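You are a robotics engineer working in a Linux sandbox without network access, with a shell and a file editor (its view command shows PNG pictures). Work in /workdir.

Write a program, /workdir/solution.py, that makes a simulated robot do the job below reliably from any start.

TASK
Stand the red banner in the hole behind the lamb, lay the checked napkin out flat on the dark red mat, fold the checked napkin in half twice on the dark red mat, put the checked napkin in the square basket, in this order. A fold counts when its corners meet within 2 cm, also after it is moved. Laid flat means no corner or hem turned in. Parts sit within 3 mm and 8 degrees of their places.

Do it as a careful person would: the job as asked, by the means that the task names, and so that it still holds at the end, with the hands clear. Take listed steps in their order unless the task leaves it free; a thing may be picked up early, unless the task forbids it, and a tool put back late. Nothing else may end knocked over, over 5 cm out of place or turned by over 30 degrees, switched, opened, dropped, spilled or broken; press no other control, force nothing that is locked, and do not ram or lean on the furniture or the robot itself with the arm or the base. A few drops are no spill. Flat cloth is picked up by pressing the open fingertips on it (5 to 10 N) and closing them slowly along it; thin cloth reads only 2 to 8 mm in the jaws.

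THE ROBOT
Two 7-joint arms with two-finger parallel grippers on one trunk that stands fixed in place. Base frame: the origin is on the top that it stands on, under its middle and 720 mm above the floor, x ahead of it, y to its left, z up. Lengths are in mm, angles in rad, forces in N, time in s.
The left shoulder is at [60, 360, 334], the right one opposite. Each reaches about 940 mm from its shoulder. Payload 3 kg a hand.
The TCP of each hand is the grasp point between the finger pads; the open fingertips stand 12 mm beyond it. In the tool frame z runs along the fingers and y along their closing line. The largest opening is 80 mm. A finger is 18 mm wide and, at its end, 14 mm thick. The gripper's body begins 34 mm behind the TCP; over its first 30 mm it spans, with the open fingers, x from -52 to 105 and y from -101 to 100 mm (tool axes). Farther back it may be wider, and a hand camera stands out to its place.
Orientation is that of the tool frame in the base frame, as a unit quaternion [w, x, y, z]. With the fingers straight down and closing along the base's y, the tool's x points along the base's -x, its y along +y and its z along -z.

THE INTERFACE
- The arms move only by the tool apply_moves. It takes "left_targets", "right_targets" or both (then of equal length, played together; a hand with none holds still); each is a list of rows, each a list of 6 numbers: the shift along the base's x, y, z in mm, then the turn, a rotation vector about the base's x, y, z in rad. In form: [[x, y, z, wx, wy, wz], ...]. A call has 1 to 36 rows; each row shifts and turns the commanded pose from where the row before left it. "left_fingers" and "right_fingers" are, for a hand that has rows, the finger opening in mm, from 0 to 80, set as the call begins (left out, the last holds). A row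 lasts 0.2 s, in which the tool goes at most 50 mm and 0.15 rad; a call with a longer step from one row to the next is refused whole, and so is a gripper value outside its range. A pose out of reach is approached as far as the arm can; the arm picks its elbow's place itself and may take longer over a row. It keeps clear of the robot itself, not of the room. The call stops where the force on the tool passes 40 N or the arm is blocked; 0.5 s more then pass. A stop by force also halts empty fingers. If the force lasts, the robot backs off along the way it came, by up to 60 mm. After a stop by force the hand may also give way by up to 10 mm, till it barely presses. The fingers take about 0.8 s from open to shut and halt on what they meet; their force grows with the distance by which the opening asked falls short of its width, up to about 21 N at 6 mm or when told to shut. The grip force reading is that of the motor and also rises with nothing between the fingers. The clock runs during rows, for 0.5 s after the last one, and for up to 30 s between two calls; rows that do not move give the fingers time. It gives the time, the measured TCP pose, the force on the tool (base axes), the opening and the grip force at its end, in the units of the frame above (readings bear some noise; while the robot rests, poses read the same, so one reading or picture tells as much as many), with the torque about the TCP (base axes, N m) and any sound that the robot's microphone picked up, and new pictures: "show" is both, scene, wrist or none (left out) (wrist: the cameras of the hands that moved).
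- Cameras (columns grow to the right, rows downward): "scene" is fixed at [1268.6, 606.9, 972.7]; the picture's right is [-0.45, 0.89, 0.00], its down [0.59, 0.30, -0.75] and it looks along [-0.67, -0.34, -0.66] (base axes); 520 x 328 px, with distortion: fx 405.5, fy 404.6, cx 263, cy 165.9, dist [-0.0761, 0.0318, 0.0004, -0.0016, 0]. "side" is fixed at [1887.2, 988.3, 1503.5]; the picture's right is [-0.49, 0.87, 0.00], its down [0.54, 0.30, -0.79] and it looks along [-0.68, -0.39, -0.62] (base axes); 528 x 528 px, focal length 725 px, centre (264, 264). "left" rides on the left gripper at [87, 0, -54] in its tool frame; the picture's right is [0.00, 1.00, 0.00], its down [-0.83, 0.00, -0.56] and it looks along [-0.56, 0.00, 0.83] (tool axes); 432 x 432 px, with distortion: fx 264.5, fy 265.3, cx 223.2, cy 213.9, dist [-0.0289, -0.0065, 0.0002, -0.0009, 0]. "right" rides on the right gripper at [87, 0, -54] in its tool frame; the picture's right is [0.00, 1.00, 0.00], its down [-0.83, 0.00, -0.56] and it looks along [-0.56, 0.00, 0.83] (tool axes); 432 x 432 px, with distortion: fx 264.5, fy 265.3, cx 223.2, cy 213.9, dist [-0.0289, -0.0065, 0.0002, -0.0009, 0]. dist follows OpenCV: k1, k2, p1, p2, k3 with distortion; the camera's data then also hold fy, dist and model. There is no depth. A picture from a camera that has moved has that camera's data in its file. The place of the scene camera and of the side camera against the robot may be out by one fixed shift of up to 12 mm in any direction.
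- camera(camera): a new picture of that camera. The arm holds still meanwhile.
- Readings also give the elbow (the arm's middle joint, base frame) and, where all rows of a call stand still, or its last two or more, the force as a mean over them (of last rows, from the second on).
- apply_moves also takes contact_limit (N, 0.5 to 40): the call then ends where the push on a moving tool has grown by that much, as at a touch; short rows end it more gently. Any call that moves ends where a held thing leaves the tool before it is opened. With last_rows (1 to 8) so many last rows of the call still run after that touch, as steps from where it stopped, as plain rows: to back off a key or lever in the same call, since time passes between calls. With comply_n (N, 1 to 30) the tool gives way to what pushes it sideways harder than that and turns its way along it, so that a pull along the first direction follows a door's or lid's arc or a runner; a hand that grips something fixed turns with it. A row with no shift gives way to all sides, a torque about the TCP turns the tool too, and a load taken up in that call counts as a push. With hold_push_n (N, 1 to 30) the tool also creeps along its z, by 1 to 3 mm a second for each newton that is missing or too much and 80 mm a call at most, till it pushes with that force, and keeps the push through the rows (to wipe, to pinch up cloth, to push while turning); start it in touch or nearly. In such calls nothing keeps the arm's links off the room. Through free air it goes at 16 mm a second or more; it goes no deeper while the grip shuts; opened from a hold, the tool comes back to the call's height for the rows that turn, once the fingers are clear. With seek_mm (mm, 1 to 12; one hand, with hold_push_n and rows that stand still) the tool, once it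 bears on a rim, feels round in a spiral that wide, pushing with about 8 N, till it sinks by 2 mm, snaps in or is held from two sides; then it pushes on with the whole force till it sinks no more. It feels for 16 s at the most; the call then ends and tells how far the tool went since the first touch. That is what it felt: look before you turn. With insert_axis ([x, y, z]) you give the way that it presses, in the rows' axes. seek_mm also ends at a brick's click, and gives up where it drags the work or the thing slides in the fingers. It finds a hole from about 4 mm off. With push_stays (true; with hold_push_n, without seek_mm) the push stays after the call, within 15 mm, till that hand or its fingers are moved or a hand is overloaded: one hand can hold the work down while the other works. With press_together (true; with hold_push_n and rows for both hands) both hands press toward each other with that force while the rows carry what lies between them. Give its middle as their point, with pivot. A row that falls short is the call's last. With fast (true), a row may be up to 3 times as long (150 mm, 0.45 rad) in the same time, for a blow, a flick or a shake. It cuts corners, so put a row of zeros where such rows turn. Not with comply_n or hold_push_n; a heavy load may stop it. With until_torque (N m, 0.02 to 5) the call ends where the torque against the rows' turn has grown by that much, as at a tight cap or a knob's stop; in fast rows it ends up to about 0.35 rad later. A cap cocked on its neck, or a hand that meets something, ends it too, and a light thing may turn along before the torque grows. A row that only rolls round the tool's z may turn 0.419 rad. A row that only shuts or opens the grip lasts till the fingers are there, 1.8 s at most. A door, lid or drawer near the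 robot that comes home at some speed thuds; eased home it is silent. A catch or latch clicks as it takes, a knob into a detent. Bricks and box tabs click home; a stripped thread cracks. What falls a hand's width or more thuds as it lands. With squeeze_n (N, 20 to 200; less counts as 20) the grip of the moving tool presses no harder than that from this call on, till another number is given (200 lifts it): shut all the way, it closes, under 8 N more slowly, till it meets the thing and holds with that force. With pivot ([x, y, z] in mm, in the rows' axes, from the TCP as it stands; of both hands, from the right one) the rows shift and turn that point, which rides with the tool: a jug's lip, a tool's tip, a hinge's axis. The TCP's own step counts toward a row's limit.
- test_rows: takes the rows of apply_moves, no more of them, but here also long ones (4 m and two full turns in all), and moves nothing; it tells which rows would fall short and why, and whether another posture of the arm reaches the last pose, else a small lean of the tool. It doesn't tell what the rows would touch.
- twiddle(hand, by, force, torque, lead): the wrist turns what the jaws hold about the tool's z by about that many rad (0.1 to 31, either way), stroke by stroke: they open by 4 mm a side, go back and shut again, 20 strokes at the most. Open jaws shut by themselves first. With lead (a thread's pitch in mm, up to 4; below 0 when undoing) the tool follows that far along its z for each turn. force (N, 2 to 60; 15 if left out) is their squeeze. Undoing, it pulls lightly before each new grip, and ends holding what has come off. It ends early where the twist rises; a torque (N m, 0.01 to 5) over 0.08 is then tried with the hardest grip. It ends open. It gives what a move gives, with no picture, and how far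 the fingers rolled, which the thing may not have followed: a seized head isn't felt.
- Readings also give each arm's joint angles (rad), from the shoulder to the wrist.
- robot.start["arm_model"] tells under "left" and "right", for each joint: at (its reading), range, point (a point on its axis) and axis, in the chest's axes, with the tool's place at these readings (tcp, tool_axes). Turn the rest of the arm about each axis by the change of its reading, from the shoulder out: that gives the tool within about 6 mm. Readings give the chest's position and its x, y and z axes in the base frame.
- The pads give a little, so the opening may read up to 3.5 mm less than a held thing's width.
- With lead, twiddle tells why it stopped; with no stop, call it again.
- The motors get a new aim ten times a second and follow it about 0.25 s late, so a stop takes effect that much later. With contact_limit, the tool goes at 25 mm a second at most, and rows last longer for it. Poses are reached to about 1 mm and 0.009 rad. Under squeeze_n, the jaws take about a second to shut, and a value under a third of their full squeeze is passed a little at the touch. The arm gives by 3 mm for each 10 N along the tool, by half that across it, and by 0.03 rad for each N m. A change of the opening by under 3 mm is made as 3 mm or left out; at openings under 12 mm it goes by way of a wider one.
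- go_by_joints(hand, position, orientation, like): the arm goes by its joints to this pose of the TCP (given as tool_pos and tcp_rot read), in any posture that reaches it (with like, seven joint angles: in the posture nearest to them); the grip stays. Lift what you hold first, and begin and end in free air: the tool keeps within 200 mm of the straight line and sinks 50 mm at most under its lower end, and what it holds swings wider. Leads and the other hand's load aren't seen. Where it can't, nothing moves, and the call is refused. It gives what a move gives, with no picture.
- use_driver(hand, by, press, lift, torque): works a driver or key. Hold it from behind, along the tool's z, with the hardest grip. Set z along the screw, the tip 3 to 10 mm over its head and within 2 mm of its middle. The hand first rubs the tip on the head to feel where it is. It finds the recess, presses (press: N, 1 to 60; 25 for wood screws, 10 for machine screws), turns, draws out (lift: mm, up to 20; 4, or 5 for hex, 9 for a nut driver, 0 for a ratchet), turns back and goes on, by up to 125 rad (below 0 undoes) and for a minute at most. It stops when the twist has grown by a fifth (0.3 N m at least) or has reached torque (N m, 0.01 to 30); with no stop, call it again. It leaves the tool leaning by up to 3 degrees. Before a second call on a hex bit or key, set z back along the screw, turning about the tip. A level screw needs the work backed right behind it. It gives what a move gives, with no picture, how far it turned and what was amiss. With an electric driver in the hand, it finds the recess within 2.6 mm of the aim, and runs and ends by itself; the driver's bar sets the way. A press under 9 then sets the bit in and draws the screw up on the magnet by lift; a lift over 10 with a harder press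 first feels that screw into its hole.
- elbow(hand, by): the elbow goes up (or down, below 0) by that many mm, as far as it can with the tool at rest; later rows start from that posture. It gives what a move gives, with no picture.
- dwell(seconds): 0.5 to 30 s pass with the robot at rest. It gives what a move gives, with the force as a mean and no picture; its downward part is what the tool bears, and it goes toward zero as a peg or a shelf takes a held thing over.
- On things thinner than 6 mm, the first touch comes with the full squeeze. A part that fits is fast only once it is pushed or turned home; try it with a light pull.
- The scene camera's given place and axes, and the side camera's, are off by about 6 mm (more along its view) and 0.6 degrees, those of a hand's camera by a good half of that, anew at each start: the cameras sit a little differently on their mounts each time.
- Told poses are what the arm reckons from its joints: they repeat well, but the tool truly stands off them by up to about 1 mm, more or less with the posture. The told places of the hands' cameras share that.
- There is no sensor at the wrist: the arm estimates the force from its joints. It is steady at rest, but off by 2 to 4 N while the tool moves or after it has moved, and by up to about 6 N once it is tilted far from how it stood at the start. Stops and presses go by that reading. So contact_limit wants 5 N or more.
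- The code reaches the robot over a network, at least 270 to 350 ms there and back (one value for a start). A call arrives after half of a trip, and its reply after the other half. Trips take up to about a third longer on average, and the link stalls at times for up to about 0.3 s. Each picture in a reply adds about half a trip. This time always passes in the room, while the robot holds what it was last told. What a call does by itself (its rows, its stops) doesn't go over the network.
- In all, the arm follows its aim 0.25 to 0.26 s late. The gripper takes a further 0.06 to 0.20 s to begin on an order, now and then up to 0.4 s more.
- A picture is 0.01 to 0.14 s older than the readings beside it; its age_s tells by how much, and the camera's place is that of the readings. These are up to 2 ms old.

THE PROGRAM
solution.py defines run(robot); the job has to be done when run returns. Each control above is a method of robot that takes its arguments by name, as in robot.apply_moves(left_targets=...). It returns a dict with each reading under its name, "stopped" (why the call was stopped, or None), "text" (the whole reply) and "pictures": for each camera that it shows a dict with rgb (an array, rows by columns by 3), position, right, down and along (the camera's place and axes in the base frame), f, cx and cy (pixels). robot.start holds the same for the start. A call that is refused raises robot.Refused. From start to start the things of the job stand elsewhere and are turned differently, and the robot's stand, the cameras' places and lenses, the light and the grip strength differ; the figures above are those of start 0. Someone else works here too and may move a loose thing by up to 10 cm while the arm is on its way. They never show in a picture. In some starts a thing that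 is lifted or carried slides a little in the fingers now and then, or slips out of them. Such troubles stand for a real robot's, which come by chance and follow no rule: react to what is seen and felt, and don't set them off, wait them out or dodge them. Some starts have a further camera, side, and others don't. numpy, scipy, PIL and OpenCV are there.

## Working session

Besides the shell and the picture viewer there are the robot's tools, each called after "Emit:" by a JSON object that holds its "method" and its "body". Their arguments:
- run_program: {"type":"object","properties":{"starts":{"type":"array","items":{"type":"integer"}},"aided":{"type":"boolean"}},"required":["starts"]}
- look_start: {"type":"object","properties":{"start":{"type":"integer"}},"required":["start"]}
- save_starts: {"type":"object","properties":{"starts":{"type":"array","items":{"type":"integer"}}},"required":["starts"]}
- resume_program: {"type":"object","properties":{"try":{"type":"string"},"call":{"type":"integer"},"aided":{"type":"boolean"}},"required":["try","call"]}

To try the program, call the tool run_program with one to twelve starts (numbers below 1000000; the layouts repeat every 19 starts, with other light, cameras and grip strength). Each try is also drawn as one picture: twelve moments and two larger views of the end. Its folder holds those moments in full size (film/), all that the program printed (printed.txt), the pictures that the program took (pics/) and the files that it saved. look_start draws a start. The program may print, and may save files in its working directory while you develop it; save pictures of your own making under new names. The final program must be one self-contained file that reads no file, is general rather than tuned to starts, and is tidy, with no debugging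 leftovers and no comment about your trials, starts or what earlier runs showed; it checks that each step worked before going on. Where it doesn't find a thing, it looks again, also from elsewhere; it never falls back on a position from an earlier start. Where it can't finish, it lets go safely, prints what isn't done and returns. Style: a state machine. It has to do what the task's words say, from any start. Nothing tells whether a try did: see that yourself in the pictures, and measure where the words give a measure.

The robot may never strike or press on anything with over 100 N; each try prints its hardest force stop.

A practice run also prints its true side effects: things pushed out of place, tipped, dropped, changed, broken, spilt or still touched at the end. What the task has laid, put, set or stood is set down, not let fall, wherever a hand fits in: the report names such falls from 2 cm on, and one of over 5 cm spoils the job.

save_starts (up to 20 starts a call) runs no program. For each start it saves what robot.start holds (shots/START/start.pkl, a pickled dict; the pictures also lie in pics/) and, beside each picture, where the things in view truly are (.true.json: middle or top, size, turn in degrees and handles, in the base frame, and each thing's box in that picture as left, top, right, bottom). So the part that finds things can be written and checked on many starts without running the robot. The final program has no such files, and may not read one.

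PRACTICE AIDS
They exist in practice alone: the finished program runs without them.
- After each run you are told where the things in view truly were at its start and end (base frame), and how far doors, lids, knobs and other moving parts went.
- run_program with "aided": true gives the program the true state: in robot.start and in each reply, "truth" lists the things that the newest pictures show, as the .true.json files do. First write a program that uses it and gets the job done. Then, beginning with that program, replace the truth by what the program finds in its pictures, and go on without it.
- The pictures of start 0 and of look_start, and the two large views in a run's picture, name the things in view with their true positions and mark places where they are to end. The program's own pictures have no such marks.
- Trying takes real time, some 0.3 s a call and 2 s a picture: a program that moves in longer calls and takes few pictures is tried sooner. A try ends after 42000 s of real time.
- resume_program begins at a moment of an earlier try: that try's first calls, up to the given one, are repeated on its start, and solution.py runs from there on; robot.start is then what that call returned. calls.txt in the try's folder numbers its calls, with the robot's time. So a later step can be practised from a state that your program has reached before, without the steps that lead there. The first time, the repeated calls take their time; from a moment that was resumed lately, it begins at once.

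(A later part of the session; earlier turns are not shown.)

```bash
cd /workdir; sed -n 305,368p src/d_job.py; cat src/a_core.py
```

```text
        for hand, (place, rotation) in poses.items():
            lowest = min(rotation[2] @ (side * FINGER_WIDTH / 2, 0, FINGERTIP) for side in (-1, 1))
            z = touch[hand] = level + 0.3 - lowest
            paths[hand] = [(at(place, z + above), rotation) for above in (8, 3, -depth, -depth)]
        try:
            arms.follow(paths, step=[16, 2.5, 0.8, 1])
        except Setback:
            if any(norm(arms.position(h) - at(poses[h][0], touch[h])) > 3 for h in poses):
                raise

    def pinch(self, poses, opening, level=MAT_TOP + CLOTH, depth=2.0):
        """Press the open fingertips on the cloth and shut them along it."""
        arms = self.arms
        self.press(poses, opening, level, depth)
        tremor = [[0.02 * (-1) ** i, 0, 0, 0, 0, 0] for i in range(6)]
        try:
            arms.send({h: tremor for h in poses}, 0)
        except Setback:
            arms.set_fingers(poses, 0)

    def check_holding(self, hands):
        for hand in hands:
            if not self.arms.holds(hand):
                raise Setback(f'the {hand} hand holds no cloth')

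    def pinch_ridge(self, grips, opening):
        """Pinch up a ridge between two grips and lift it a little; over a short ridge the wrists lean apart."""
        grips = deal(grips)
        across = grips[RIGHT][0] - grips[LEFT][0]
        pitch = np.interp(norm(across), (120, 215, 280), (-23, -16, 0))
        self.pinch({hand: (place, tool(nearest_turn(bearing(closing) + 90, bearing(across) + turn, 180), pitch))
                    for turn, (hand, (place, closing)) in zip((0, 180), grips.items())}, opening)
        self.arms.rise(BOTH, 34, step=8)
        self.check_holding(BOTH)
        return Ridge(self.arms, norm(across), bearing(across), pitch)

    def ground(self, place):
        """The height of what the napkin lies on at a place."""
        if self.basket and self.basket.holds(place):
            return BASKET_FLOOR + MAT_TOP * self.mat.holds(self.basket.centre)
        return MAT_TOP * self.mat.holds(place, 20)

    def gather(self, hand, place, rotation, opening):
        """Shut the fingers on a corner from both sides, just clear of the ground, which takes all its layers."""
        clearance = 0.3 if can_press(hand, place) else 0.5
        for deeper in (0, 0.4, 0.8):
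            self.pinch({hand: (place, rotation)}, opening, self.ground(place), deeper - clearance)
            if self.arms.opening(hand) > 1.45:
                break

    def fetch_napkin(self):
        """Draw the napkin over the mat by one corner, which opens the hems that trail."""
        arms, napkin = self.arms, self.napkin
        corner = napkin.corner_toward(heading(-45))
        place = corner.point + 38 * corner.ahead + 20 * corner.behind
        level = self.ground(place) + CLOTH
        self.pinch({LEFT: (place, tool(nearest_turn(bearing(corner.ahead) - 90, -30, 180)))}, 50, level)
        arms.rise([LEFT], 50, step=10)
        self.check_holding([LEFT])
        y = self.mat.centre[1]
        arms.follow({LEFT: [((670, y + 260, 100), None), ((520, y + 20, 75), tool(-30)),
                            ((370, y - 90, 45), tool(-50)), ((380, y - 83, 22), None)]}, step=25)
        arms.set_fingers([LEFT], 30)
        self.napkin, self.trailing = (np.array([480, y + 50]), 450), 0
"""Stand the banner behind the lamb, spread the napkin, fold it twice and put it in the basket.

A state machine: each state looks, acts, checks the outcome and names the next state.
All looking is done with the left hand's camera. Lengths are in mm, angles in degrees.
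"""
from contextlib import suppress
from itertools import combinations, permutations

import cv2
import numpy as np
from scipy import ndimage
from scipy.spatial.transform import Rotation

LEFT, RIGHT = 'left', 'right'
BOTH = (LEFT, RIGHT)
UP = np.array([0.0, 0.0, 1.0])

# The robot
SHOULDER = {LEFT: np.array([60.0, 360.0]), RIGHT: np.array([60.0, -360.0])}
MIN_REACH, MAX_REACH = 300.0, 780.0       # from under the shoulder, with the fingers down
CAMERA_IN_TOOL = np.array([87.0, 0.0, -54.0])
CAMERA_TILT = 34.0                        # between the camera's view and the fingers
PADS_IN_TOOL = np.array([1.2, 0.0, 1.7])  # midway between the open pads' outlines
PADS_APART, FINGER_WIDTH, FINGERTIP = 89.0, 18.0, 12.0
REST = {LEFT: np.array([520.0, 300.0, 320.0]), RIGHT: np.array([520.0, -480.0, 300.0])}
RUNWAY, RUNWAY_START = 45.0, np.array([330.0, -240.0])   # the longest line that both hands reach side by side
TRAVEL_Z = 200.0                          # the fingers clear everything on the table

# The things
MAT_SIZE, MAT_TOP = (520.0, 600.0), 4.0
BASKET_SIDE, BASKET_WALL, BASKET_RIM, BASKET_FLOOR = 220.0, 7.0, 30.0, 5.0
HOLE_RADIUS, HOLE_TOP, HOLE_DEPTH = 4.6, 22.0, 17.0
POLE_RADIUS, POLE_LENGTH = 4.0, 131.0     # from the foot to the middle of the ball
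BALL_RADIUS, BALL_HEIGHT = 5.0, 138.0
CROSS_OUT, CROSS_HEIGHT = 20.0, 111.0     # the flag's cross, out from under the ball
BLOCK_TOP, BLOCK_LEAN = 24.0, 3.5         # in its block the banner leans toward its flag
GRIP_BELOW_BALL, POLE_PITCH = 18.0, 20.0  # how the hand holds the pole
NAPKIN_SIDE, CLOTH = 300.0, 1.3
CORNERS_MEET = 20.0
CHECKS = 20.0                             # a blue and a white stripe


class Setback(Exception):
    """A step did not work as planned; the state machine decides how to go on."""


class Slipped(Setback):
    """The robot stopped because something left the fingers."""


# ---------------------------------------------------------------- geometry

def norm(v):
    return float(np.linalg.norm(v))


def unit(v):
    return np.asarray(v, float) / max(norm(v), 1e-9)


def at(p, z):
    """The point above or below p at height z."""
    return np.array([p[0], p[1], z], float)


def heading(angle):
    return np.array([np.cos(np.radians(angle)), np.sin(np.radians(angle))])


def bearing(v):
    return float(np.degrees(np.arctan2(v[1], v[0])))


def nearest_turn(angle, near, period=360.0):
    return (angle - near + period / 2) % period - period / 2 + near


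def angle_between(a, b):
    return float(np.degrees(np.arccos(np.clip(unit(a) @ unit(b), -1, 1))))


def resample(path, step):
    """Points along a path, a step apart."""
    run = np.r_[0, np.cumsum(np.linalg.norm(np.diff(path, axis=0), axis=1))]
    return np.stack([np.interp(np.arange(0, run[-1], step), run, c) for c in path.T], 1)


def turn_onto(a, b):
    """The smallest rotation that takes direction a to direction b."""
    axis = unit(np.cross(a, b))
    return Rotation.from_rotvec(axis * np.radians(angle_between(a, b))).as_matrix()


def tool(yaw=0.0, pitch=0.0, roll=0.0):
    """Fingers down and closing across the yaw's heading; pitch leans the wrist along it."""
    turn = Rotation.from_euler('ZYX', [yaw, pitch, roll], degrees=True).as_matrix()
    return turn @ np.diag([-1.0, 1.0, -1.0])


def easy_yaw(hand, place):
    """The middle of the yaws that a hand can take over a place."""
    return bearing(place[:2] - SHOULDER[hand]) + (-45 if hand == LEFT else 45)


def reach(hand, place):
    return norm(place[:2] - SHOULDER[hand])


def within_reach(hand, place, least=MIN_REACH + 20, most=np.inf):
    """The nearest place that lies between those distances from a hand's shoulder."""
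    return SHOULDER[hand] + np.clip(reach(hand, place), least, most) * unit(place[:2] - SHOULDER[hand])


def can_press(hand, place):
    """Close to its shoulder an arm does not press steadily."""
    return 460 < reach(hand, place) < MAX_REACH


# ---------------------------------------------------------------- arms

class Arms:
    """Moves the hands through absolute poses and keeps the latest readings."""

    MAX_ROWS, MAX_TURN = 36, 0.13

    def __init__(self, robot):
        self.robot = robot
        self.reply = robot.start
        self.aim = {}
        self.forget_aims(BOTH)

    def forget_aims(self, hands):
        self.aim.update({h: (self.position(h), self.rotation(h)) for h in hands})

    def position(self, hand):
        return np.array(self.reply[hand + '_tool_pos'], float)

    def rotation(self, hand):
        w, x, y, z = self.reply[hand + '_tcp_rot']
        return Rotation.from_quat([x, y, z, w]).as_matrix()

    def opening(self, hand):
        return float(self.reply[hand + '_gripper_width'])

    def holds(self, hand):
        return 1.2 < self.opening(hand) < 12

    def send(self, rows, fingers=None, **options):
        """One call of rows for each hand; raises Setback if it ends early."""
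        for hand in rows:
            options[hand + '_targets'] = [[float(x) for x in row] for row in rows[hand]]
            if fingers is not None:
                options[hand + '_fingers'] = float(fingers)
        try:
            self.reply = self.robot.apply_moves(**options)
        except self.robot.Refused as refusal:
            self.forget_aims(rows)
            raise Setback(f'a move was refused: {refusal}') from None
        if self.reply['stopped']:
            self.forget_aims(rows)
            kind = Slipped if 'left the tool' in self.reply['stopped'] else Setback
            raise kind(self.reply['stopped'].split(';')[0])

    def follow(self, paths, step=45.0, fingers=None, picture=False, slack=12.0):
        """Lead each hand through its (position, rotation) waypoints; None keeps the last one.

        step is the length of a row: one number, or one for each waypoint.
        """
        aim = {h: self.aim[h] for h in paths}
        rows = {h: [] for h in paths}
        legs = list(zip(*paths.values()))
        for leg, length in zip(legs, np.broadcast_to(step, len(legs))):
            change = {}
            for hand, (p, r) in zip(paths, leg):
                p0, r0 = aim[hand]
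                aim[hand] = (p0 if p is None else np.array(p, float), r0 if r is None else r)
                turn = Rotation.from_matrix(aim[hand][1] @ r0.T).as_rotvec()
                change[hand] = np.r_[aim[hand][0] - p0, turn]
            need = max(max(norm(c[:3]) / length, norm(c[3:]) / self.MAX_TURN) for c in change.values())
            count = max(1, int(np.ceil(need)))
            for hand in paths:
                rows[hand] += [change[hand] / count] * count
        total = len(next(iter(rows.values())))
        for first in range(0, total, self.MAX_ROWS):
            last = first + self.MAX_ROWS
            options = {'show': 'wrist'} if picture and last >= total else {}
            self.send({h: r[first:last] for h, r in rows.items()}, None if first else fingers, **options)
        self.aim.update(aim)
        for hand, (p, r) in aim.items():
            askew = Rotation.from_matrix(r @ self.rotation(hand).T).magnitude()
            if norm(p - self.position(hand)) > slack or askew > 0.1:
                self.forget_aims(paths)
                raise Setback(f'the {hand} hand fell short of its aim')

    def go(self, hand, position=None, rotation=None, **options):
        self.follow({hand: [(position, rotation)]}, **options)

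    def shift(self, shifts, **options):
        self.follow({h: [(self.aim[h][0] + d, None)] for h, d in shifts.items()}, **options)

    def rise(self, hands, z, **options):
        """Bring those of the hands that are lower up to z."""
        low = [h for h in hands if self.aim[h][0][2] < z - 1]
        if low:
            self.follow({h: [(at(self.aim[h][0], np.clip(45, self.aim[h][0][2], z)), None),
                             (at(within_reach(h, self.aim[h][0]), z), None)] for h in low}, **options)

    def lower_until_touch(self, hands, depth, force=7):
        """Lower the hands slowly until they meet something; returns how far they went."""
        aim, top = dict(self.aim), self.position(hands[0])[2]
        with suppress(Setback):
            self.send({h: [-depth / 30 * np.r_[UP, 0, 0, 0]] * 30 for h in hands}, contact_limit=force)
        self.aim.update({h: (at(aim[h][0], self.position(h)[2]), aim[h][1]) for h in hands})
        return top - self.position(hands[0])[2]

    def travel(self, hand, position, rotation, **options):
        """Go to a pose over the top of everything on the table, turning the way the wrist can."""
        poses = self.aim[hand], (position, rotation)
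        here, there = (p if p[2] > TRAVEL_Z else at(within_reach(hand, p), TRAVEL_Z) for p, _ in poses)
        yaws = [nearest_turn(bearing(r[:, 1]) - 90, easy_yaw(hand, p)) for p, r in poses]
        midway = [((here + there) / 2, tool(np.mean(yaws)))] if np.ptp(yaws) > 150 else []
        self.follow({hand: [(here, None), *midway, (there, rotation), (position, None), (None, None)]}, **options)

    def untwist(self, hand):
        """Bring an arm that has begun to wind itself up back to its plain posture."""
        joints = self.reply[hand + '_joint angles']
        if abs(joints[2]) > 0.58 or abs(joints[6] + np.pi / 4) > 2.7:
            with suppress(Setback):
                self.rise([hand], 300)
            plain = np.multiply(self.robot.start[hand + '_joint angles'], (0, 1, 0, 1, 0, 1, 0))
            with suppress(self.robot.Refused):
                self.reply = self.robot.go_by_joints(hand=hand, position=REST[hand].tolist(),
                                                     orientation=[0, 0, 1, 0], like=plain.tolist())
            self.forget_aims([hand])

    def set_fingers(self, hands, opening):
        with suppress(Slipped):
            self.send({h: [np.zeros(6)] for h in hands}, opening)

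    def move_jaws(self, shifts, opening):
        """Bring the fingers to an opening in steps while each hand shifts, so that one fingertip can stand still."""
        now = max(self.opening(h) for h in shifts)
        steps = max(1, int(abs(opening - now) / 11.5))
        for width in np.linspace(now, opening, steps + 1)[1:]:
            with suppress(Slipped):
                self.follow({h: [(self.aim[h][0] + d / steps, None), (None, None)] for h, d in shifts.items()},
                            fingers=width)


class Ridge:
    """Both hands, back to back, with a ridge of cloth between them; turn is the bearing from left to right."""

    def __init__(self, arms, length, turn, pitch, splay=0.0):
        self.arms, self.length, self.turn, self.pitch, self.splay = arms, length, turn, pitch, splay

    def _follow(self, stages, **options):
        self.arms.follow({hand: [(at(middle + side * (self.length / 2 + 1) * heading(turn), z),
                                  tool(turn + yaw, self.pitch)) for middle, z, turn in stages]
                          for hand, side, yaw in ((LEFT, -1, self.splay), (RIGHT, 1, 180 - self.splay))}, **options)

    def lead(self, origin, facing, waypoints, **options):
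        """Lead the ridge's middle through waypoints: how far from the origin toward facing, and how high."""
        self._follow([(origin + ahead * heading(facing), z, self.turn) for ahead, z in waypoints], **options)

    def swing(self, place, z, turn, **options):
        """Carry the ridge to a place and turn it on the way, keeping its length."""
        middle = np.mean([self.arms.aim[hand][0][:2] for hand in BOTH], 0)
        stages = zip(np.linspace(middle, place, 5)[1:], np.linspace(self.turn, turn, 5)[1:])
        self.turn = turn
        self._follow([(point, z, turn) for point, turn in stages] + [(place, z, turn)] * 4, **options)
```

```bash
cd /workdir; cat src/c_cloth.py; cat mk.sh; cat dev/log.py; cat dev/res.py; cat dev/x62.py; cat dev/tk.py
```

```text
# ---------------------------------------------------------------- the napkin's shape

def left_of(direction):
    return np.array([-direction[1], direction[0]])


def deal(grips):
    """Which hand takes which of two grips, each a place and a closing direction."""
    return dict(zip(BOTH, sorted(grips, key=lambda grip: grip[0] @ heading(-55))))


def within_press(grips):
    return all(can_press(hand, grip[0]) for hand, grip in deal(grips).items())


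class Corner:
    """A corner of an outline, with the directions of the hems that leave it."""

    def __init__(self, outline, index):
        self.index = index
        self.ahead, self.behind, meet = self.hems(outline, 6, 32)
        self.angle = (bearing(self.behind) - bearing(self.ahead)) % 360
        self.inward = heading(bearing(self.ahead) + self.angle / 2)
        self.point = meet if norm(meet - outline[index]) < 7 else outline[index]
        self.ideal = self.hems(outline, 22, 70)[2]
        self.blunt = float(((outline - self.ideal) @ self.inward).min())

    def hems(self, outline, near, far):
        """The directions of the two hems between those distances from the corner, and where their lines meet."""
        arms = [outline[(self.index + sign * np.arange(near, far)) % len(outline)] for sign in (1, -1)]
        ahead, behind = (unit(outer.mean(0) - inner.mean(0)) for inner, outer in (np.split(arm, 2) for arm in arms))
        run = np.linalg.lstsq(np.c_[ahead, -behind], arms[1].mean(0) - arms[0].mean(0), rcond=None)[0][0]
        return ahead, behind, arms[0].mean(0) + run * ahead


class Napkin:
    """The napkin's outline from above: anticlockwise points, a millimetre apart."""

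    def __init__(self, view, outline, whole):
        self.view, self.whole = view, whole
        smooth = ndimage.gaussian_filter1d(outline, 2.0, axis=0, mode='wrap')
        self.outline = resample(np.r_[smooth, smooth[:1]], 1.0)
        self.share = area(self.outline) / NAPKIN_SIDE ** 2
        self.box = Box(self.outline)

    def corners(self):
        """The places at which the outline juts out sharply."""
        ahead, behind = (np.roll(self.outline, shift, 0) - self.outline for shift in (-20, 20))
        angle = np.degrees(np.arctan2(*behind.T[::-1]) - np.arctan2(*ahead.T[::-1])) % 360
        sharpest = angle == ndimage.minimum_filter1d(angle, 41, mode='wrap')
        return [Corner(self.outline, index) for index in np.flatnonzero(sharpest & (angle < 130))]

    def nose(self, course, depth):
        """The middle and the width of the outline at a depth behind its foremost point along course."""
        axes = np.array([heading(course), heading(course + 90)])
        ahead, aside = (self.outline @ axes.T).T
        aside = aside[ahead > ahead.max() - depth]
        return (ahead.max() - depth, (aside.min() + aside.max()) / 2) @ axes, np.ptp(aside)

    def corner_gap(self, course):
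        """About how far apart the stacked corners lie that point along course: fanned out, they make a broad nose."""
        return self.nose(course, 10)[1] - 11

    def corner_toward(self, direction):
        return Corner(self.outline, int(np.argmax(self.outline @ direction)))

    def stretch(self, first, second):
        """The outline from one corner on to another."""
        count = (second.index - first.index) % len(self.outline) + 1
        return np.roll(self.outline, -first.index, 0)[:count]

    def side(self, facing):
        """The side whose outward bearing is nearest to facing."""
        return Side(self, *(self.corner_toward(heading(self.box.facing(facing) + turn)) for turn in (-45, 45)))

    def sides(self):
        return [self.side(self.box.yaw + turn) for turn in (0, 90, 180, 270)]

    def best_hem(self, facing):
        """The stretch within reach that looks most like a whole hem and faces that way, or None."""
        sides = [Side(self, a, b) for a, b in permutations(self.corners(), 2)]
        hems = [s for s in sides if 200 < s.length < 320 and s.flaw() < 140 * self.share and s.in_reach()]
        return min(hems, default=None, key=lambda s: s.flaw() - 25 * heading(s.facing) @ heading(facing))

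    def diagonal(self):
        """Grips for two corners that lie so far apart that they are opposite ones, or None."""
        first, second = (self.corner_toward(sign * self.box.axes[np.argmax(self.box.size)]) for sign in (1, -1))
        grips = [(c.point + 32 * c.inward, left_of(c.inward)) for c in (first, second)]
        return grips if within_press(grips) and norm(first.point - second.point) > 365 else None

    def white_stripe(self, point, along):
        """How far along from a point the middle of the nearest white stripe lies."""
        run, across = np.meshgrid(np.arange(-2 * CHECKS, 2 * CHECKS), np.arange(-6, CHECKS - 6))
        places = point + np.dstack([run, across]) @ [along, left_of(along)]
        light = self.view.sample(np.dstack([places, np.full_like(run, MAT_TOP + CLOTH)]))[0][..., 0].mean(0)
        wave = (light - light.mean()) * np.hanning(len(light)) @ np.exp(2j * np.pi * run[0] / CHECKS)
        return np.angle(wave) * CHECKS / (2 * np.pi)

    def halving_grips(self):
        """Grips at the middles of two opposite hems, both on the same edge of the same stripe."""
        (first, forth), (second, back) = grips = [self.side(facing).middle_grip(12) for facing in (0, 180)]
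        stripes = np.array([self.white_stripe(*grip) for grip in grips])
        shifts = min((nearest_turn(stripes + (edge, -edge), 0, CHECKS) for edge in (-CHECKS / 4, CHECKS / 4)), key=norm)
        return [(first + shifts[0] * forth, forth), (second + shifts[1] * back, back)]

    def bluntest_corner(self):
        return max((side.first for side in self.sides()), key=lambda corner: corner.blunt)

    def slack(self, facing):
        """By how much the two hems that run toward facing fall short of their length."""
        return [max(NAPKIN_SIDE - self.side(facing + turn).length, 0) for turn in (-90, 90)]

    def is_flat(self):
        straight = all(side.length > 278 and side.bend < 18 for side in self.sides())
        return straight and self.share > 0.92 and self.bluntest_corner().blunt < 11.5

    def is_folded(self, times):
        short, long = np.sort(self.box.size)
        if times == 1:
            straight = all(side.bend < 16 for side in self.sides())
            return straight and 0.47 < self.share < 0.52 and short < 162 and 295 < long < 319
        return 0.21 < self.share < 0.3 and long < 180

    def is_packet(self):
        return 0.18 < self.share < 0.3 and self.box.size.max() < 190


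class Side:
    """The part of a napkin's outline between two of its corners."""

    def __init__(self, napkin, first, second):
        self.first, self.second = first, second
        self.points = napkin.stretch(first, second)
        self.length = norm(second.point - first.point)
        self.along = unit(second.point - first.point)
        self.facing = bearing(self.along) - 90
        self.bend = float(np.abs((self.points - first.point) @ left_of(self.along)).max())

    def flaw(self):
        """How unlike a whole hem with two square corners this side is."""
        skew = sum(max(abs(corner.angle - 90) - 20, 0) for corner in (self.first, self.second))
        return abs(self.length - NAPKIN_SIDE) + abs(len(self.points) - NAPKIN_SIDE) + self.bend + skew

    def in_reach(self):
        return within_press(self.corner_grips())

    def middle_grip(self, inset, onward=0.0):
        """A place set in from the side's middle, and the side's direction there."""
        run = (self.points - self.first.point) @ self.along - onward
        a, b = (self.points[np.argmin(np.abs(run - self.length / 2 - reach))] for reach in (-30, 30))
        return (a + b) / 2 + inset * left_of(unit(b - a)), unit(b - a)

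    def corner_grips(self, depth=33.0, inset=12.0):
        """For each end, a place on the adjoining side and a closing direction across this one."""
        ends = ((self.first.point, self.first.behind, self.first.ahead),
                (self.second.point, self.second.ahead, self.second.behind))
        return [(point + depth * adjoining + inset * own, unit(adjoining + left_of(self.along)))
                for point, adjoining, own in ends]


def find_napkin(view, grounds, z, half=340, cell=1.0):
    """The napkin, or None. On the grounds' warm colours all of it shows, elsewhere its blue checks do."""
    plan = Plan(view, at(view.origin, z), half, cell)
    r, _, b = channels(plan.rgb)
    on_ground = np.any([plan.within(ground.corners(-10)) for ground in grounds if ground], 0)
    checks = plan.closed(is_blue(plan.rgb) & plan.seen, 22)
    cloth = plan.opened(np.where(on_ground, (b > 0.8 * r) & plan.seen, checks), 5)
    for outline in plan.outlines(cloth)[:4]:
        inside = plan.within(outline)
        if area(outline) > 5000 and checks[inside].mean() > 0.6 and np.percentile(r[inside], 85) > 0.5:
            rim = ndimage.binary_dilation(inside, iterations=3)
            return Napkin(view, outline, whole=bool(plan.seen[rim].all()))
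    return None
#!/bin/sh
# mk.sh 'DEV dict' [extra files]
cd /workdir; D="$1"; shift; { cat src/[a-z]_*.py; for f in "$@"; do cat $f; done; echo; echo "DEV = $D"; cat dev/log.py; } > solution.py; python3 -m py_compile solution.py


# ======== development only
import pickle, traceback, time
_F = open('log.txt', 'w')
def LOG(*a): print(*a, file=_F, flush=True)
TR = {}; KEEP = []; STATE = ['']; NCALL = [0]
def width(points): return max(norm(a - b) for a in points for b in points)
def _rel(C):
    a = 45 if C[0, 1] < 250 else 90; M = np.array([at(heading(a), 0), at(heading(a + 90), 0), UP])
    return ''.join('(%d,%d,%d)' % tuple(np.round(M @ (C[i] - C[0]))) for i in (3, 2, 1))
def _nap():
    t = TR.get('checked napkin')
    if not t: return ''
    C = np.array(t['own_corners']); d = lambda i, j: norm(C[i] - C[j])
    if max(d(*k) for k in combinations(range(4),2))<90: return 'nap Q%d c1=%s top%d rel3,2,1 %s' % (max(d(*k) for k in combinations(range(4),2)), '%d,%d,%d' % tuple(C[1]), t['top_z'], _rel(C))
    if max(d(0,3),d(1,2))<90: return 'nap H c0=%s c1=%s top%d 3-0 %s 2-1 %s' % ('%d,%d,%d' % tuple(C[0]), '%d,%d,%d' % tuple(C[1]), t['top_z'], '(%d,%d,%d)' % tuple(C[3]-C[0]), '(%d,%d,%d)' % tuple(C[2]-C[1]))
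    return 'nap %s top%d open%.2f d01,23,03,12,02,13=%s' % (' '.join('%d,%d,%d' % tuple(p) for p in C), t['top_z'], t['lies_open'], [round(d(*k)) for k in ((0,1),(2,3),(0,3),(1,2),(0,2),(1,3))])
def _short():
    t = TR.get('checked napkin')
    if not t: return ''
    C = np.array(t['own_corners']); D = sorted(round(norm(C[i] - C[j])) for i, j in combinations(range(4), 2))
    return '%.2f%s' % (t['lies_open'], '/%d' % D[-1] if D[-1] < 80 else '/%d,%d' % (D[0], D[1]) if D[1] < 60 else '')
_send = Arms.send
def send(self, rows, fingers=None, **o):
    if DEV.get('pics') and STATE[0] in DEV['pics']: o['show'] = 'both'
    before = self.reply
    try: _send(self, rows, fingers, **o)
    finally:
        Q = self.reply; NCALL[0] += 1
        LOG('  #%d t%.0f' % (NCALL[0], Q['t']), ' | '.join('%s %s F%s w%.1f j%.1f' % (h[0], Q[h + '_tool_pos'], [round(f) for f in Q[h + '_wrist_force']], Q[h + '_gripper_width'], Q[h + '_joint angles'][2]) for h in rows), Q['stopped'] or '', *[l for l in Q['text'].split('\n') if 'sound' in l or 'short' in l])
        if Q is not before and Q.get('pictures'):
            for t in Q.get('truth') or []:
                if 'centre' in t and t['name'] in ('checked napkin', 'easter banner', 'plaster lamb', 'square basket', 'banner block', 'dark red mat'):
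                    old = TR.get(t['name']); TR[t['name']] = t
                    if t['name'] == 'checked napkin':
                        if not old or old['own_corners'] != t['own_corners']: LOG('     ', _nap())
                    elif not old or norm(np.subtract(old['centre'], t['centre'])) > 1.5: LOG('     ', t['name'], t['centre'], t['yaw'], t['tilt'], t['foot_top_z'])
            q = dict(Q); q['pictures'] = {k: v for k, v in Q['pictures'].items() if k == LEFT}; KEEP.append((NCALL[0], STATE[0], q))
Arms.send = send
_untw = Arms.untwist
def untw(self, h):
    b = self.reply[h + '_joint angles']; _untw(self, h)
    if b is not self.reply[h + '_joint angles']: NCALL[0] += 1; LOG('  #%d untwist' % NCALL[0], h, b, self.reply[h + '_joint angles']); TRACE.append('U' + h[0])
Arms.untwist = untw
class Stop(BaseException): pass
TRACE = []
def _wrap(name):
    f = getattr(Job, name)
    def g(self):
        if name in DEV.get('stop', ()) and self.history.count(name) >= DEV['stop'][name]: raise Stop
        STATE[0] = name; LOG('==', name, 'after call', NCALL[0])
        pickle.dump({k: v for k, v in vars(self).items() if k in ('white', 'mount_error', 'hole', 'ball', 'steps_done')} | {'mat': self.mat and self.mat.corners()}, open('state.pkl', 'wb'))
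        try: return f(self)
        finally:
            if name in ('inspect_napkin', 'check_corners', 'check_basket') and isinstance(self.napkin, Napkin):
                n = self.napkin; LOG('   seen share %.3f' % n.share, 'box', n.box.size.round(), 'sides', [(round(s.length), round(s.bend), round(s.first.angle)) for s in n.sides()], 'corners', [s.first.point.round().tolist() for s in n.sides()])
                TRACE.append('[%s]' % (_short() + (_rel(np.array(TR['checked napkin']['own_corners'])) if TR and self.history[-2:][0] in ('fold_again', 'return_basket') else '') + (' g%d' % self.gap if name == 'check_corners' else '')))
            elif name not in ('survey','take_banner','check_banner','seek_banner','inspect_basket','take_open_edge'): TRACE.append(name[:4])
    g.__name__ = name; setattr(Job, name, g)
for _n in [n for n in vars(Job) if n.split('_')[0] in ('survey', 'seek', 'take', 'plant', 'inspect', 'fetch', 'spread', 'fold', 'tow', 'raise', 'shake', 'open', 'smooth', 'tidy', 'stroke', 'nip', 'bring', 'draw', 'return') or n in ('check_banner', 'check_basket', 'check_corners', 'lay_in_basket')]: _wrap(_n)
CYCLE = [0]
def PAR(name, default):
    if '=' in name: LOG('   ', name); TRACE.append(name)
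    V = DEV.get('V', [{}]); return V[CYCLE[0] % len(V)].get(name, DEV.get(name, default))
LAY = {0: {'plaster lamb': [226.0, 230.0], 'dark red mat': [447.0, -151.0], 'banner block': [432.0, 241.0]}, 1: {'plaster lamb': [292.0, 217.0], 'dark red mat': [414.0, -150.0], 'banner block': [433.0, 227.0]}, 2: {'plaster lamb': [277.0, 204.0], 'dark red mat': [414.0, -145.0], 'banner block': [406.0, 241.0]}, 3: {'plaster lamb': [225.0, 224.0], 'banner block': [433.0, 244.0], 'dark red mat': [419.0, -157.0]}, 4: {'plaster lamb': [275.0, 246.0], 'dark red mat': [438.0, -153.0], 'banner block': [438.0, 236.0]}, 5: {'plaster lamb': [269.0, 225.0], 'banner block': [438.0, 254.0], 'dark red mat': [398.0, -149.0]}, 6: {'plaster lamb': [268.0, 437.0], 'dark red mat': [394.0, 46.0]}, 7: {'plaster lamb': [273.0, 198.0], 'dark red mat': [402.0, -154.0], 'banner block': [405.0, 243.0]}, 8: {'plaster lamb': [288.0, 199.0], 'dark red mat': [413.0, -155.0], 'banner block': [449.0, 230.0]}, 9: {'plaster lamb': [278.0, 445.0], 'dark red mat': [394.0, 48.0]}, 10: {'plaster lamb': [241.0, 214.0], 'banner block': [451.0, 239.0], 'dark red mat': [405.0, -152.0]}, 11: {'plaster lamb': [214.0, 226.0], 'dark red mat': [414.0, -150.0], 'banner block': [357.0, 249.0]}, 12: {'plaster lamb': [257.0, 237.0], 'banner block': [457.0, 228.0], 'dark red mat': [417.0, -155.0]}, 13: {'plaster lamb': [285.0, 226.0], 'banner block': [435.0, 232.0], 'dark red mat': [447.0, -157.0]}, 14: {'plaster lamb': [251.0, 217.0], 'banner block': [411.0, 229.0], 'dark red mat': [420.0, -154.0]}, 15: {'plaster lamb': [286.0, 211.0], 'banner block': [467.0, 235.0], 'dark red mat': [432.0, -155.0]}, 16: {'plaster lamb': [229.0, 228.0], 'banner block': [343.0, 251.0], 'dark red mat': [404.0, -149.0]}, 17: {'plaster lamb': [267.0, 217.0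], 'dark red mat': [424.0, -152.0], 'banner block': [383.0, 232.0]}, 18: {'plaster lamb': [271.0, 226.0], 'dark red mat': [406.0, -148.0], 'banner block': [404.0, 245.0]}}
def run(robot):
    if 'R' in DEV:
        T = {t['name']: t['centre'][:2] for t in robot.start['truth'] if 'centre' in t}
        lay = min(LAY, key=lambda s: np.mean([norm(np.subtract(T[n], p)) for n, p in LAY[s].items() if n in T]))
        DEV.update(DEV['R'][(lay - DEV['first']) % 19 % len(DEV['R'])]); TRACE.append(str(DEV['R'][(lay - DEV['first']) % 19 % len(DEV['R'])]).replace("'", '').replace(' ', ''))
        LOG('PARS', TRACE[-1])
    job = Job(robot); t0 = time.time()
    try:
        if 'resume' in DEV: DEV['resume'](job)
        else: job.run()
    except Stop: pass
    except Exception: print(traceback.format_exc()[-900:])
    print(*TRACE, 't=%.0f' % job.arms.reply['t'], 'real %.0f' % (time.time() - t0))
    pickle.dump((job.white, job.mount_error, job.mat and job.mat.corners(), KEEP), open('keep.pkl', 'wb'))
# res.py RUN START steps_done 'DEV extras' [files]: builds a solution that resumes with exp(job) (default: run from inspect_napkin)
import sys,pickle,subprocess,numpy as np
run,start,done=map(int,sys.argv[1:4]); w,e,mat,_=pickle.load(open('/workdir/runs/%03d_start%d/keep.pkl'%(run,start),'rb'))
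e=e if e.ndim>1 else np.array([e,np.zeros(3)])
open('/workdir/tmp/res_.py','w').write(f'''

def exp(job): job.work_from(job.inspect_napkin if {done} else job.seek_hole)
def resume(job):
    job.white=np.array({w.tolist()}); job.mount_error=np.array({e.tolist()}); job.mat=Box(np.array({mat.tolist()})); job.steps_done={done}; job.hole=np.array({pickle.load(open('/workdir/runs/%03d_start%d/state.pkl'%(run,start),'rb'))['hole'].tolist()})
    job.history*=2; job.napkin=(job.arms.position(LEFT)[:2]+(-66,0),300)
    exp(job)
''')
subprocess.run(['/workdir/mk.sh',"{'resume':resume,%s}"%sys.argv[4],'tmp/res_.py']+sys.argv[5:])

def exp(job):
    job.block = np.array([430., 240.]); job.basket = Box(np.array([[500,-80.],[720,-80],[720,140],[500,140]])); job.home = job.basket
    job.locate_basket(); job.locate_napkin()
    job.lay_in_basket(); job.rest_right_arm(); job.locate_napkin(); print(_nap())
_lead = Ridge.lead
def lead(self, origin, facing, waypoints, step):
    if not DEV.get('pics'): return _lead(self, origin, facing, waypoints, step=step)
    for w, s in zip(waypoints, np.broadcast_to(step, len(waypoints))): _lead(self, origin, facing, [w], step=s)
Ridge.lead = lead
# tk.py FIRST: grips of take_open_edge against the outcome
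import glob,re,sys,numpy as np
rows=[]
for d in sorted(glob.glob('/workdir/runs/*_start*')):
    n=int(d.split('/')[-1][:3])
    if n<int(sys.argv[1]): continue
    try: L=open(d+'/log.txt').read()
    except: continue
    i=L.rfind('== take_open_edge')
    if i<0: continue
    pat=r'nap Q(\d+) c1=(\S+) top(\d+) rel3,2,1 (\S+)'
    m=re.search(r'#\d+ t\d+ l (\[[^\]]*, 1\d\.\d\]) F\S+ \S+ \S+ w(\d\.\d)',L[i:])
    if not m: continue
    b=re.findall(pat,L[:i+m.start()]); j=re.search(r'w2[78]\.\d j\S+ \n(?!.*\|)',L[L.rfind('|'):]); a=re.findall(pat,L[i+L[i:].find('== check_c' if '== check_c' in L[i:] else '== inspect'):]) if n!=171 else re.findall(pat,L[i+m.end():])
    if not b or not a: continue
    b=b[-1]; a=a[0]; M=np.array([[1,1,0],[-1,1,0],[0,0,2**.5]])/2**.5
    R=np.array([(0,0,0)]+list(eval(b[3].replace(')(','),('))))@M; C=R-R[3]+eval(b[1]); p=np.array(eval(m[1]))
    w=re.search(r' 20\d\.\d\] F\S+ \S+ \S+ w(\S+) \S+ \| r .*? w(\S+)',L[i:])
    rows.append((int(a[0]),'%s Qmat%s ahead0321 %s z %s w%s>%s/%s -> Q%s top%s %s'%(d.split('/')[-1].replace('_start',':'),b[0],(p[0]-C[:,0]).round().astype(int),C[:,2].round().astype(int),m[2],w and w[1],w and w[2],a[0],a[2],a[3])))
for r in sorted(rows): print(r[1])
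```

```bash
cd /workdir; python3 dev/tk.py 160 | cut -c1-170
```

```text
167:273 Qmat16 ahead0321 [7 9 2 2] z [13  8  5  9] w2.7>2.7/2.7 -> Q7 top41 (-1,-2,-1)(-1,-6,-3)(-4,-2,0)
167:276 Qmat8 ahead0321 [0 2 1 1] z [12  8  7 10] w2.2>2.2/2.7 -> Q7 top36 (-4,-1,-3)(-3,0,-1)(-7,1,-3)
167:274 Qmat8 ahead0321 [2 5 5 8] z [5 5 6 8] w2.3>2.3/2.3 -> Q9 top32 (0,1,1)(-1,4,2)(-7,6,2)
170:279 Qmat12 ahead0321 [13  6  6  9] z [ 5  6  8 11] w2.7>2.7/2.1 -> Q10 top44 (-1,-8,-6)(-3,-8,-4)(-6,-6,-6)
171:289 Qmat8 ahead0321 [8 8 3 6] z [7 7 5 5] w2.4>2.4/1.7 -> Q10 top37 (8,6,3)(8,3,2)(1,5,5)
173:296 Qmat10 ahead0321 [8 4 6 7] z [5 6 7 9] w2.6>2.6/1.9 -> Q10 top33 (-3,-8,-5)(-6,-6,-5)(-10,-1,-1)
171:291 Qmat16 ahead0321 [10 11  7  9] z [12  7  6 22] w2.4>2.4/2.2 -> Q11 top36 (1,-1,1)(-1,-2,4)(1,8,2)
173:304 Qmat8 ahead0321 [8 7 2 5] z [10  9  7  8] w2.7>2.3/1.6 -> Q11 top31 (-4,-7,0)(-5,-9,4)(-7,-7,3)
174:309 Qmat8 ahead0321 [8 6 4 8] z [ 5 10 12 13] w2.3>2.3/2.2 -> Q11 top34 (2,1,2)(4,-1,11)(-2,-1,5)
174:313 Qmat11 ahead0321 [9 4 7 6] z [12  5  6  8] w2.6>2.6/1.6 -> Q11 top41 (2,-11,-5)(-1,-5,-4)(-5,-5,-5)
174:314 Qmat12 ahead0321 [7 9 0 2] z [13 11 14 15] w2.4>2.4/2.1 -> Q11 top37 (-4,-4,-5)(-2,-11,-3)(-3,-7,-1)
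167:275 Qmat21 ahead0321 [ 3  1 -2  5] z [ 5  6  5 10] w2.0>2.0/1.7 -> Q12 top37 (-7,-1,-6)(-7,-6,-7)(-11,1,-6)
171:288 Qmat9 ahead0321 [12  6 12 12] z [11  6  6 11] w3.0>3.0/2.1 -> Q12 top46 (-4,-10,-6)(-8,-1,-6)(-11,-1,-4)
171:290 Qmat11 ahead0321 [4 3 7 6] z [10  8  9 19] w2.4>2.2/2.2 -> Q12 top38 (2,-6,-3)(-8,-5,4)(-2,-4,6)
171:293 Qmat16 ahead0321 [7 2 7 7] z [15  7 12 23] w2.7>2.7/1.5 -> Q12 top38 (-1,-7,-4)(-8,-5,0)(-11,-1,0)
173:301 Qmat10 ahead0321 [8 4 7 7] z [14  8  7 17] w2.9>2.6/1.7 -> Q12 top35 (-4,-10,-6)(-10,-6,-5)(-11,-6,1)
174:308 Qmat13 ahead0321 [10  5  5  3] z [5 5 6 7] w2.7>2.7/1.9 -> Q12 top48 (-3,-10,0)(-4,-6,1)(-11,-6,0)
170:277 Qmat11 ahead0321 [13 11  9 10] z [10  8 10 10] w2.9>2.9/2.2 -> Q13 top37 (-1,-10,-5)(-4,-10,-2)(-8,-10,-3)
170:284 Qmat10 ahead0321 [ 7  6 11 11] z [13  6  8 13] w2.4>2.4/2.1 -> Q13 top37 (1,-8,-5)(-7,-1,-4)(-11,-4,-5)
170:286 Qmat8 ahead0321 [10  9 11 10] z [13  8  6 13] w2.9>2.9/2.3 -> Q13 top38 (-3,-8,-4)(-8,-4,-2)(-13,-3,1)
171:287 Qmat17 ahead0321 [6 8 4 7] z [ 5  6  5 20] w2.3>2.1/1.7 -> Q13 top34 (-1,-6,0)(-6,-7,2)(-7,1,9)
173:299 Qmat13 ahead0321 [7 2 7 6] z [14  7  9 19] w2.4>2.4/2.4 -> Q13 top42 (-1,-8,-5)(-9,-2,-7)(-6,3,1)
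174:311 Qmat11 ahead0321 [ 5 -2  8  9] z [10  6  5  7] w2.7>2.6/1.9 -> Q13 top43 (2,-12,-4)(-6,-2,-4)(-9,-5,-4)
174:329 Qmat13 ahead0321 [11  3  7  9] z [13  6  7  7] w3.8>3.8/1.8 -> Q13 top42 (1,-13,-3)(-1,-10,-3)(-7,-8,-3)
167:270 Qmat23 ahead0321 [11 10  6  5] z [ 5  6  6 10] w2.6>2.6/1.7 -> Q14 top42 (-5,-5,-1)(-6,-8,-1)(-11,-8,-1)
170:278 Qmat15 ahead0321 [13 12  6 11] z [12  7 19 22] w2.6>2.6/1.9 -> Q14 top45 (-4,-10,-3)(-7,-13,1)(-2,-2,1)
167:269 Qmat15 ahead0321 [ 1  3 -1  3] z [ 9  7 16 19] w2.0>2.0/2.0 -> Q15 top33 (-1,0,-8)(-7,-1,6)(-2,5,1)
171:292 Qmat12 ahead0321 [8 7 2 5] z [9 6 6 9] w2.6>2.6/1.8 -> Q15 top48 (-6,-2,0)(-8,-9,0)(-13,-8,0)
173:297 Qmat17 ahead0321 [6 7 7 5] z [ 9  5 16 22] w2.3>2.3/2.1 -> Q15 top32 (-4,-3,-7)(-7,-1,2)(1,5,6)
167:271 Qmat10 ahead0321 [0 0 0 3] z [13  7  7 10] w2.2>2.0/1.8 -> Q16 top35 (-1,-4,-8)(-2,-5,-8)(-14,-6,-7)
170:280 Qmat17 ahead0321 [13 13 12  9] z [ 8  6 17 23] w3.4>3.4/2.2 -> Q16 top37 (-6,-4,-4)(-8,-3,-3)(-9,5,10)
173:310 Qmat11 ahead0321 [3 0 7 8] z [12  7  7 13] w2.5>2.5/2.1 -> Q16 top40 (1,-8,-2)(-6,-4,-2)(-9,-5,11)
170:281 Qmat14 ahead0321 [10  0  8 10] z [14  5  5 12] w3.5>3.3/1.8 -> Q17 top42 (3,-10,-3)(-6,-3,-1)(-13,-3,1)
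170:285 Qmat11 ahead0321 [12 13 11 12] z [11  8 12 17] w3.6>3.6/1.4 -> Q17 top38 (-2,-4,-3)(-5,-5,-2)(-15,-8,-4)
173:303 Qmat15 ahead0321 [6 9 5 4] z [13 15 17 28] w2.1>2.0/1.6 -> Q17 top34 (-6,-7,-5)(-9,-9,6)(-3,3,9)
171:295 Qmat16 ahead0321 [6 4 6 4] z [ 5  6  7 11] w2.6>2.6/1.9 -> Q18 top40 (-13,-10,1)(-16,-8,2)(-16,-8,3)
173:302 Qmat18 ahead0321 [7 7 2 6] z [14  7  5  9] w2.6>2.5/2.0 -> Q18 top40 (-11,-10,-1)(-11,-14,-1)(-13,-7,1)
174:305 Qmat10 ahead0321 [7 7 8 4] z [13  7  8 11] w2.7>2.7/1.9 -> Q19 top36 (-8,-10,-1)(-15,-11,-2)(-17,-8,6)
174:307 Qmat11 ahead0321 [11  7  6  9] z [13  7  7  9] w3.0>3.0/2.2 -> Q19 top40 (1,-11,-7)(-1,-12,-5)(-12,-13,-7)
173:300 Qmat13 ahead0321 [3 1 7 8] z [13  7  9 19] w2.3>2.3/2.0 -> Q21 top40 (-1,-13,-3)(-8,1,-3)(-8,7,-3)
170:283 Qmat11 ahead0321 [ 8 10  8  4] z [12  8  8 18] w2.6>2.5/1.8 -> Q22 top37 (-4,-4,-6)(-8,-4,-5)(-8,-4,16)
171:294 Qmat12 ahead0321 [10 10 12 13] z [13  6  8 17] w3.1>3.1/1.7 -> Q23 top43 (-1,-9,0)(-21,-10,0)(-19,-2,9)
174:312 Qmat9 ahead0321 [5 1 9 7] z [ 5  6 10  8] w2.2>1.9/1.9 -> Q23 top41 (-6,-19,-5)(-11,-1,5)(-4,3,4)
173:298 Qmat14 ahead0321 [11  6 10  8] z [13  6 16 20] w2.6>2.3/2.1 -> Q24 top40 (-12,-13,0)(-16,-11,10)(-14,-11,16)
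175:306 Qmat15 ahead0321 [ 6  9 -1  5] z [11 13 21 20] w1.9>1.9/1.9 -> Q26 top34 (0,-1,-6)(6,-17,15)(7,-7,17)
174:306 Qmat15 ahead0321 [ 6  9 -1  5] z [11 13 21 20] w1.9>1.9/1.9 -> Q28 top37 (-1,-3,-5)(-9,-23,9)(4,1,11)
170:282 Qmat23 ahead0321 [13 10 10  7] z [11  8  8 31] w2.8>2.8/2.5 -> Q34 top41 (-7,-6,2)(-8,-6,2)(-25,-23,0)
167:272 Qmat69 ahead0321 [ 11   9   6 -52] z [10  8 12 30] w2.7>2.6/2.0 -> Q70 top34 (-3,-4,-2)(-3,-6,1)(49,-48,14)
```

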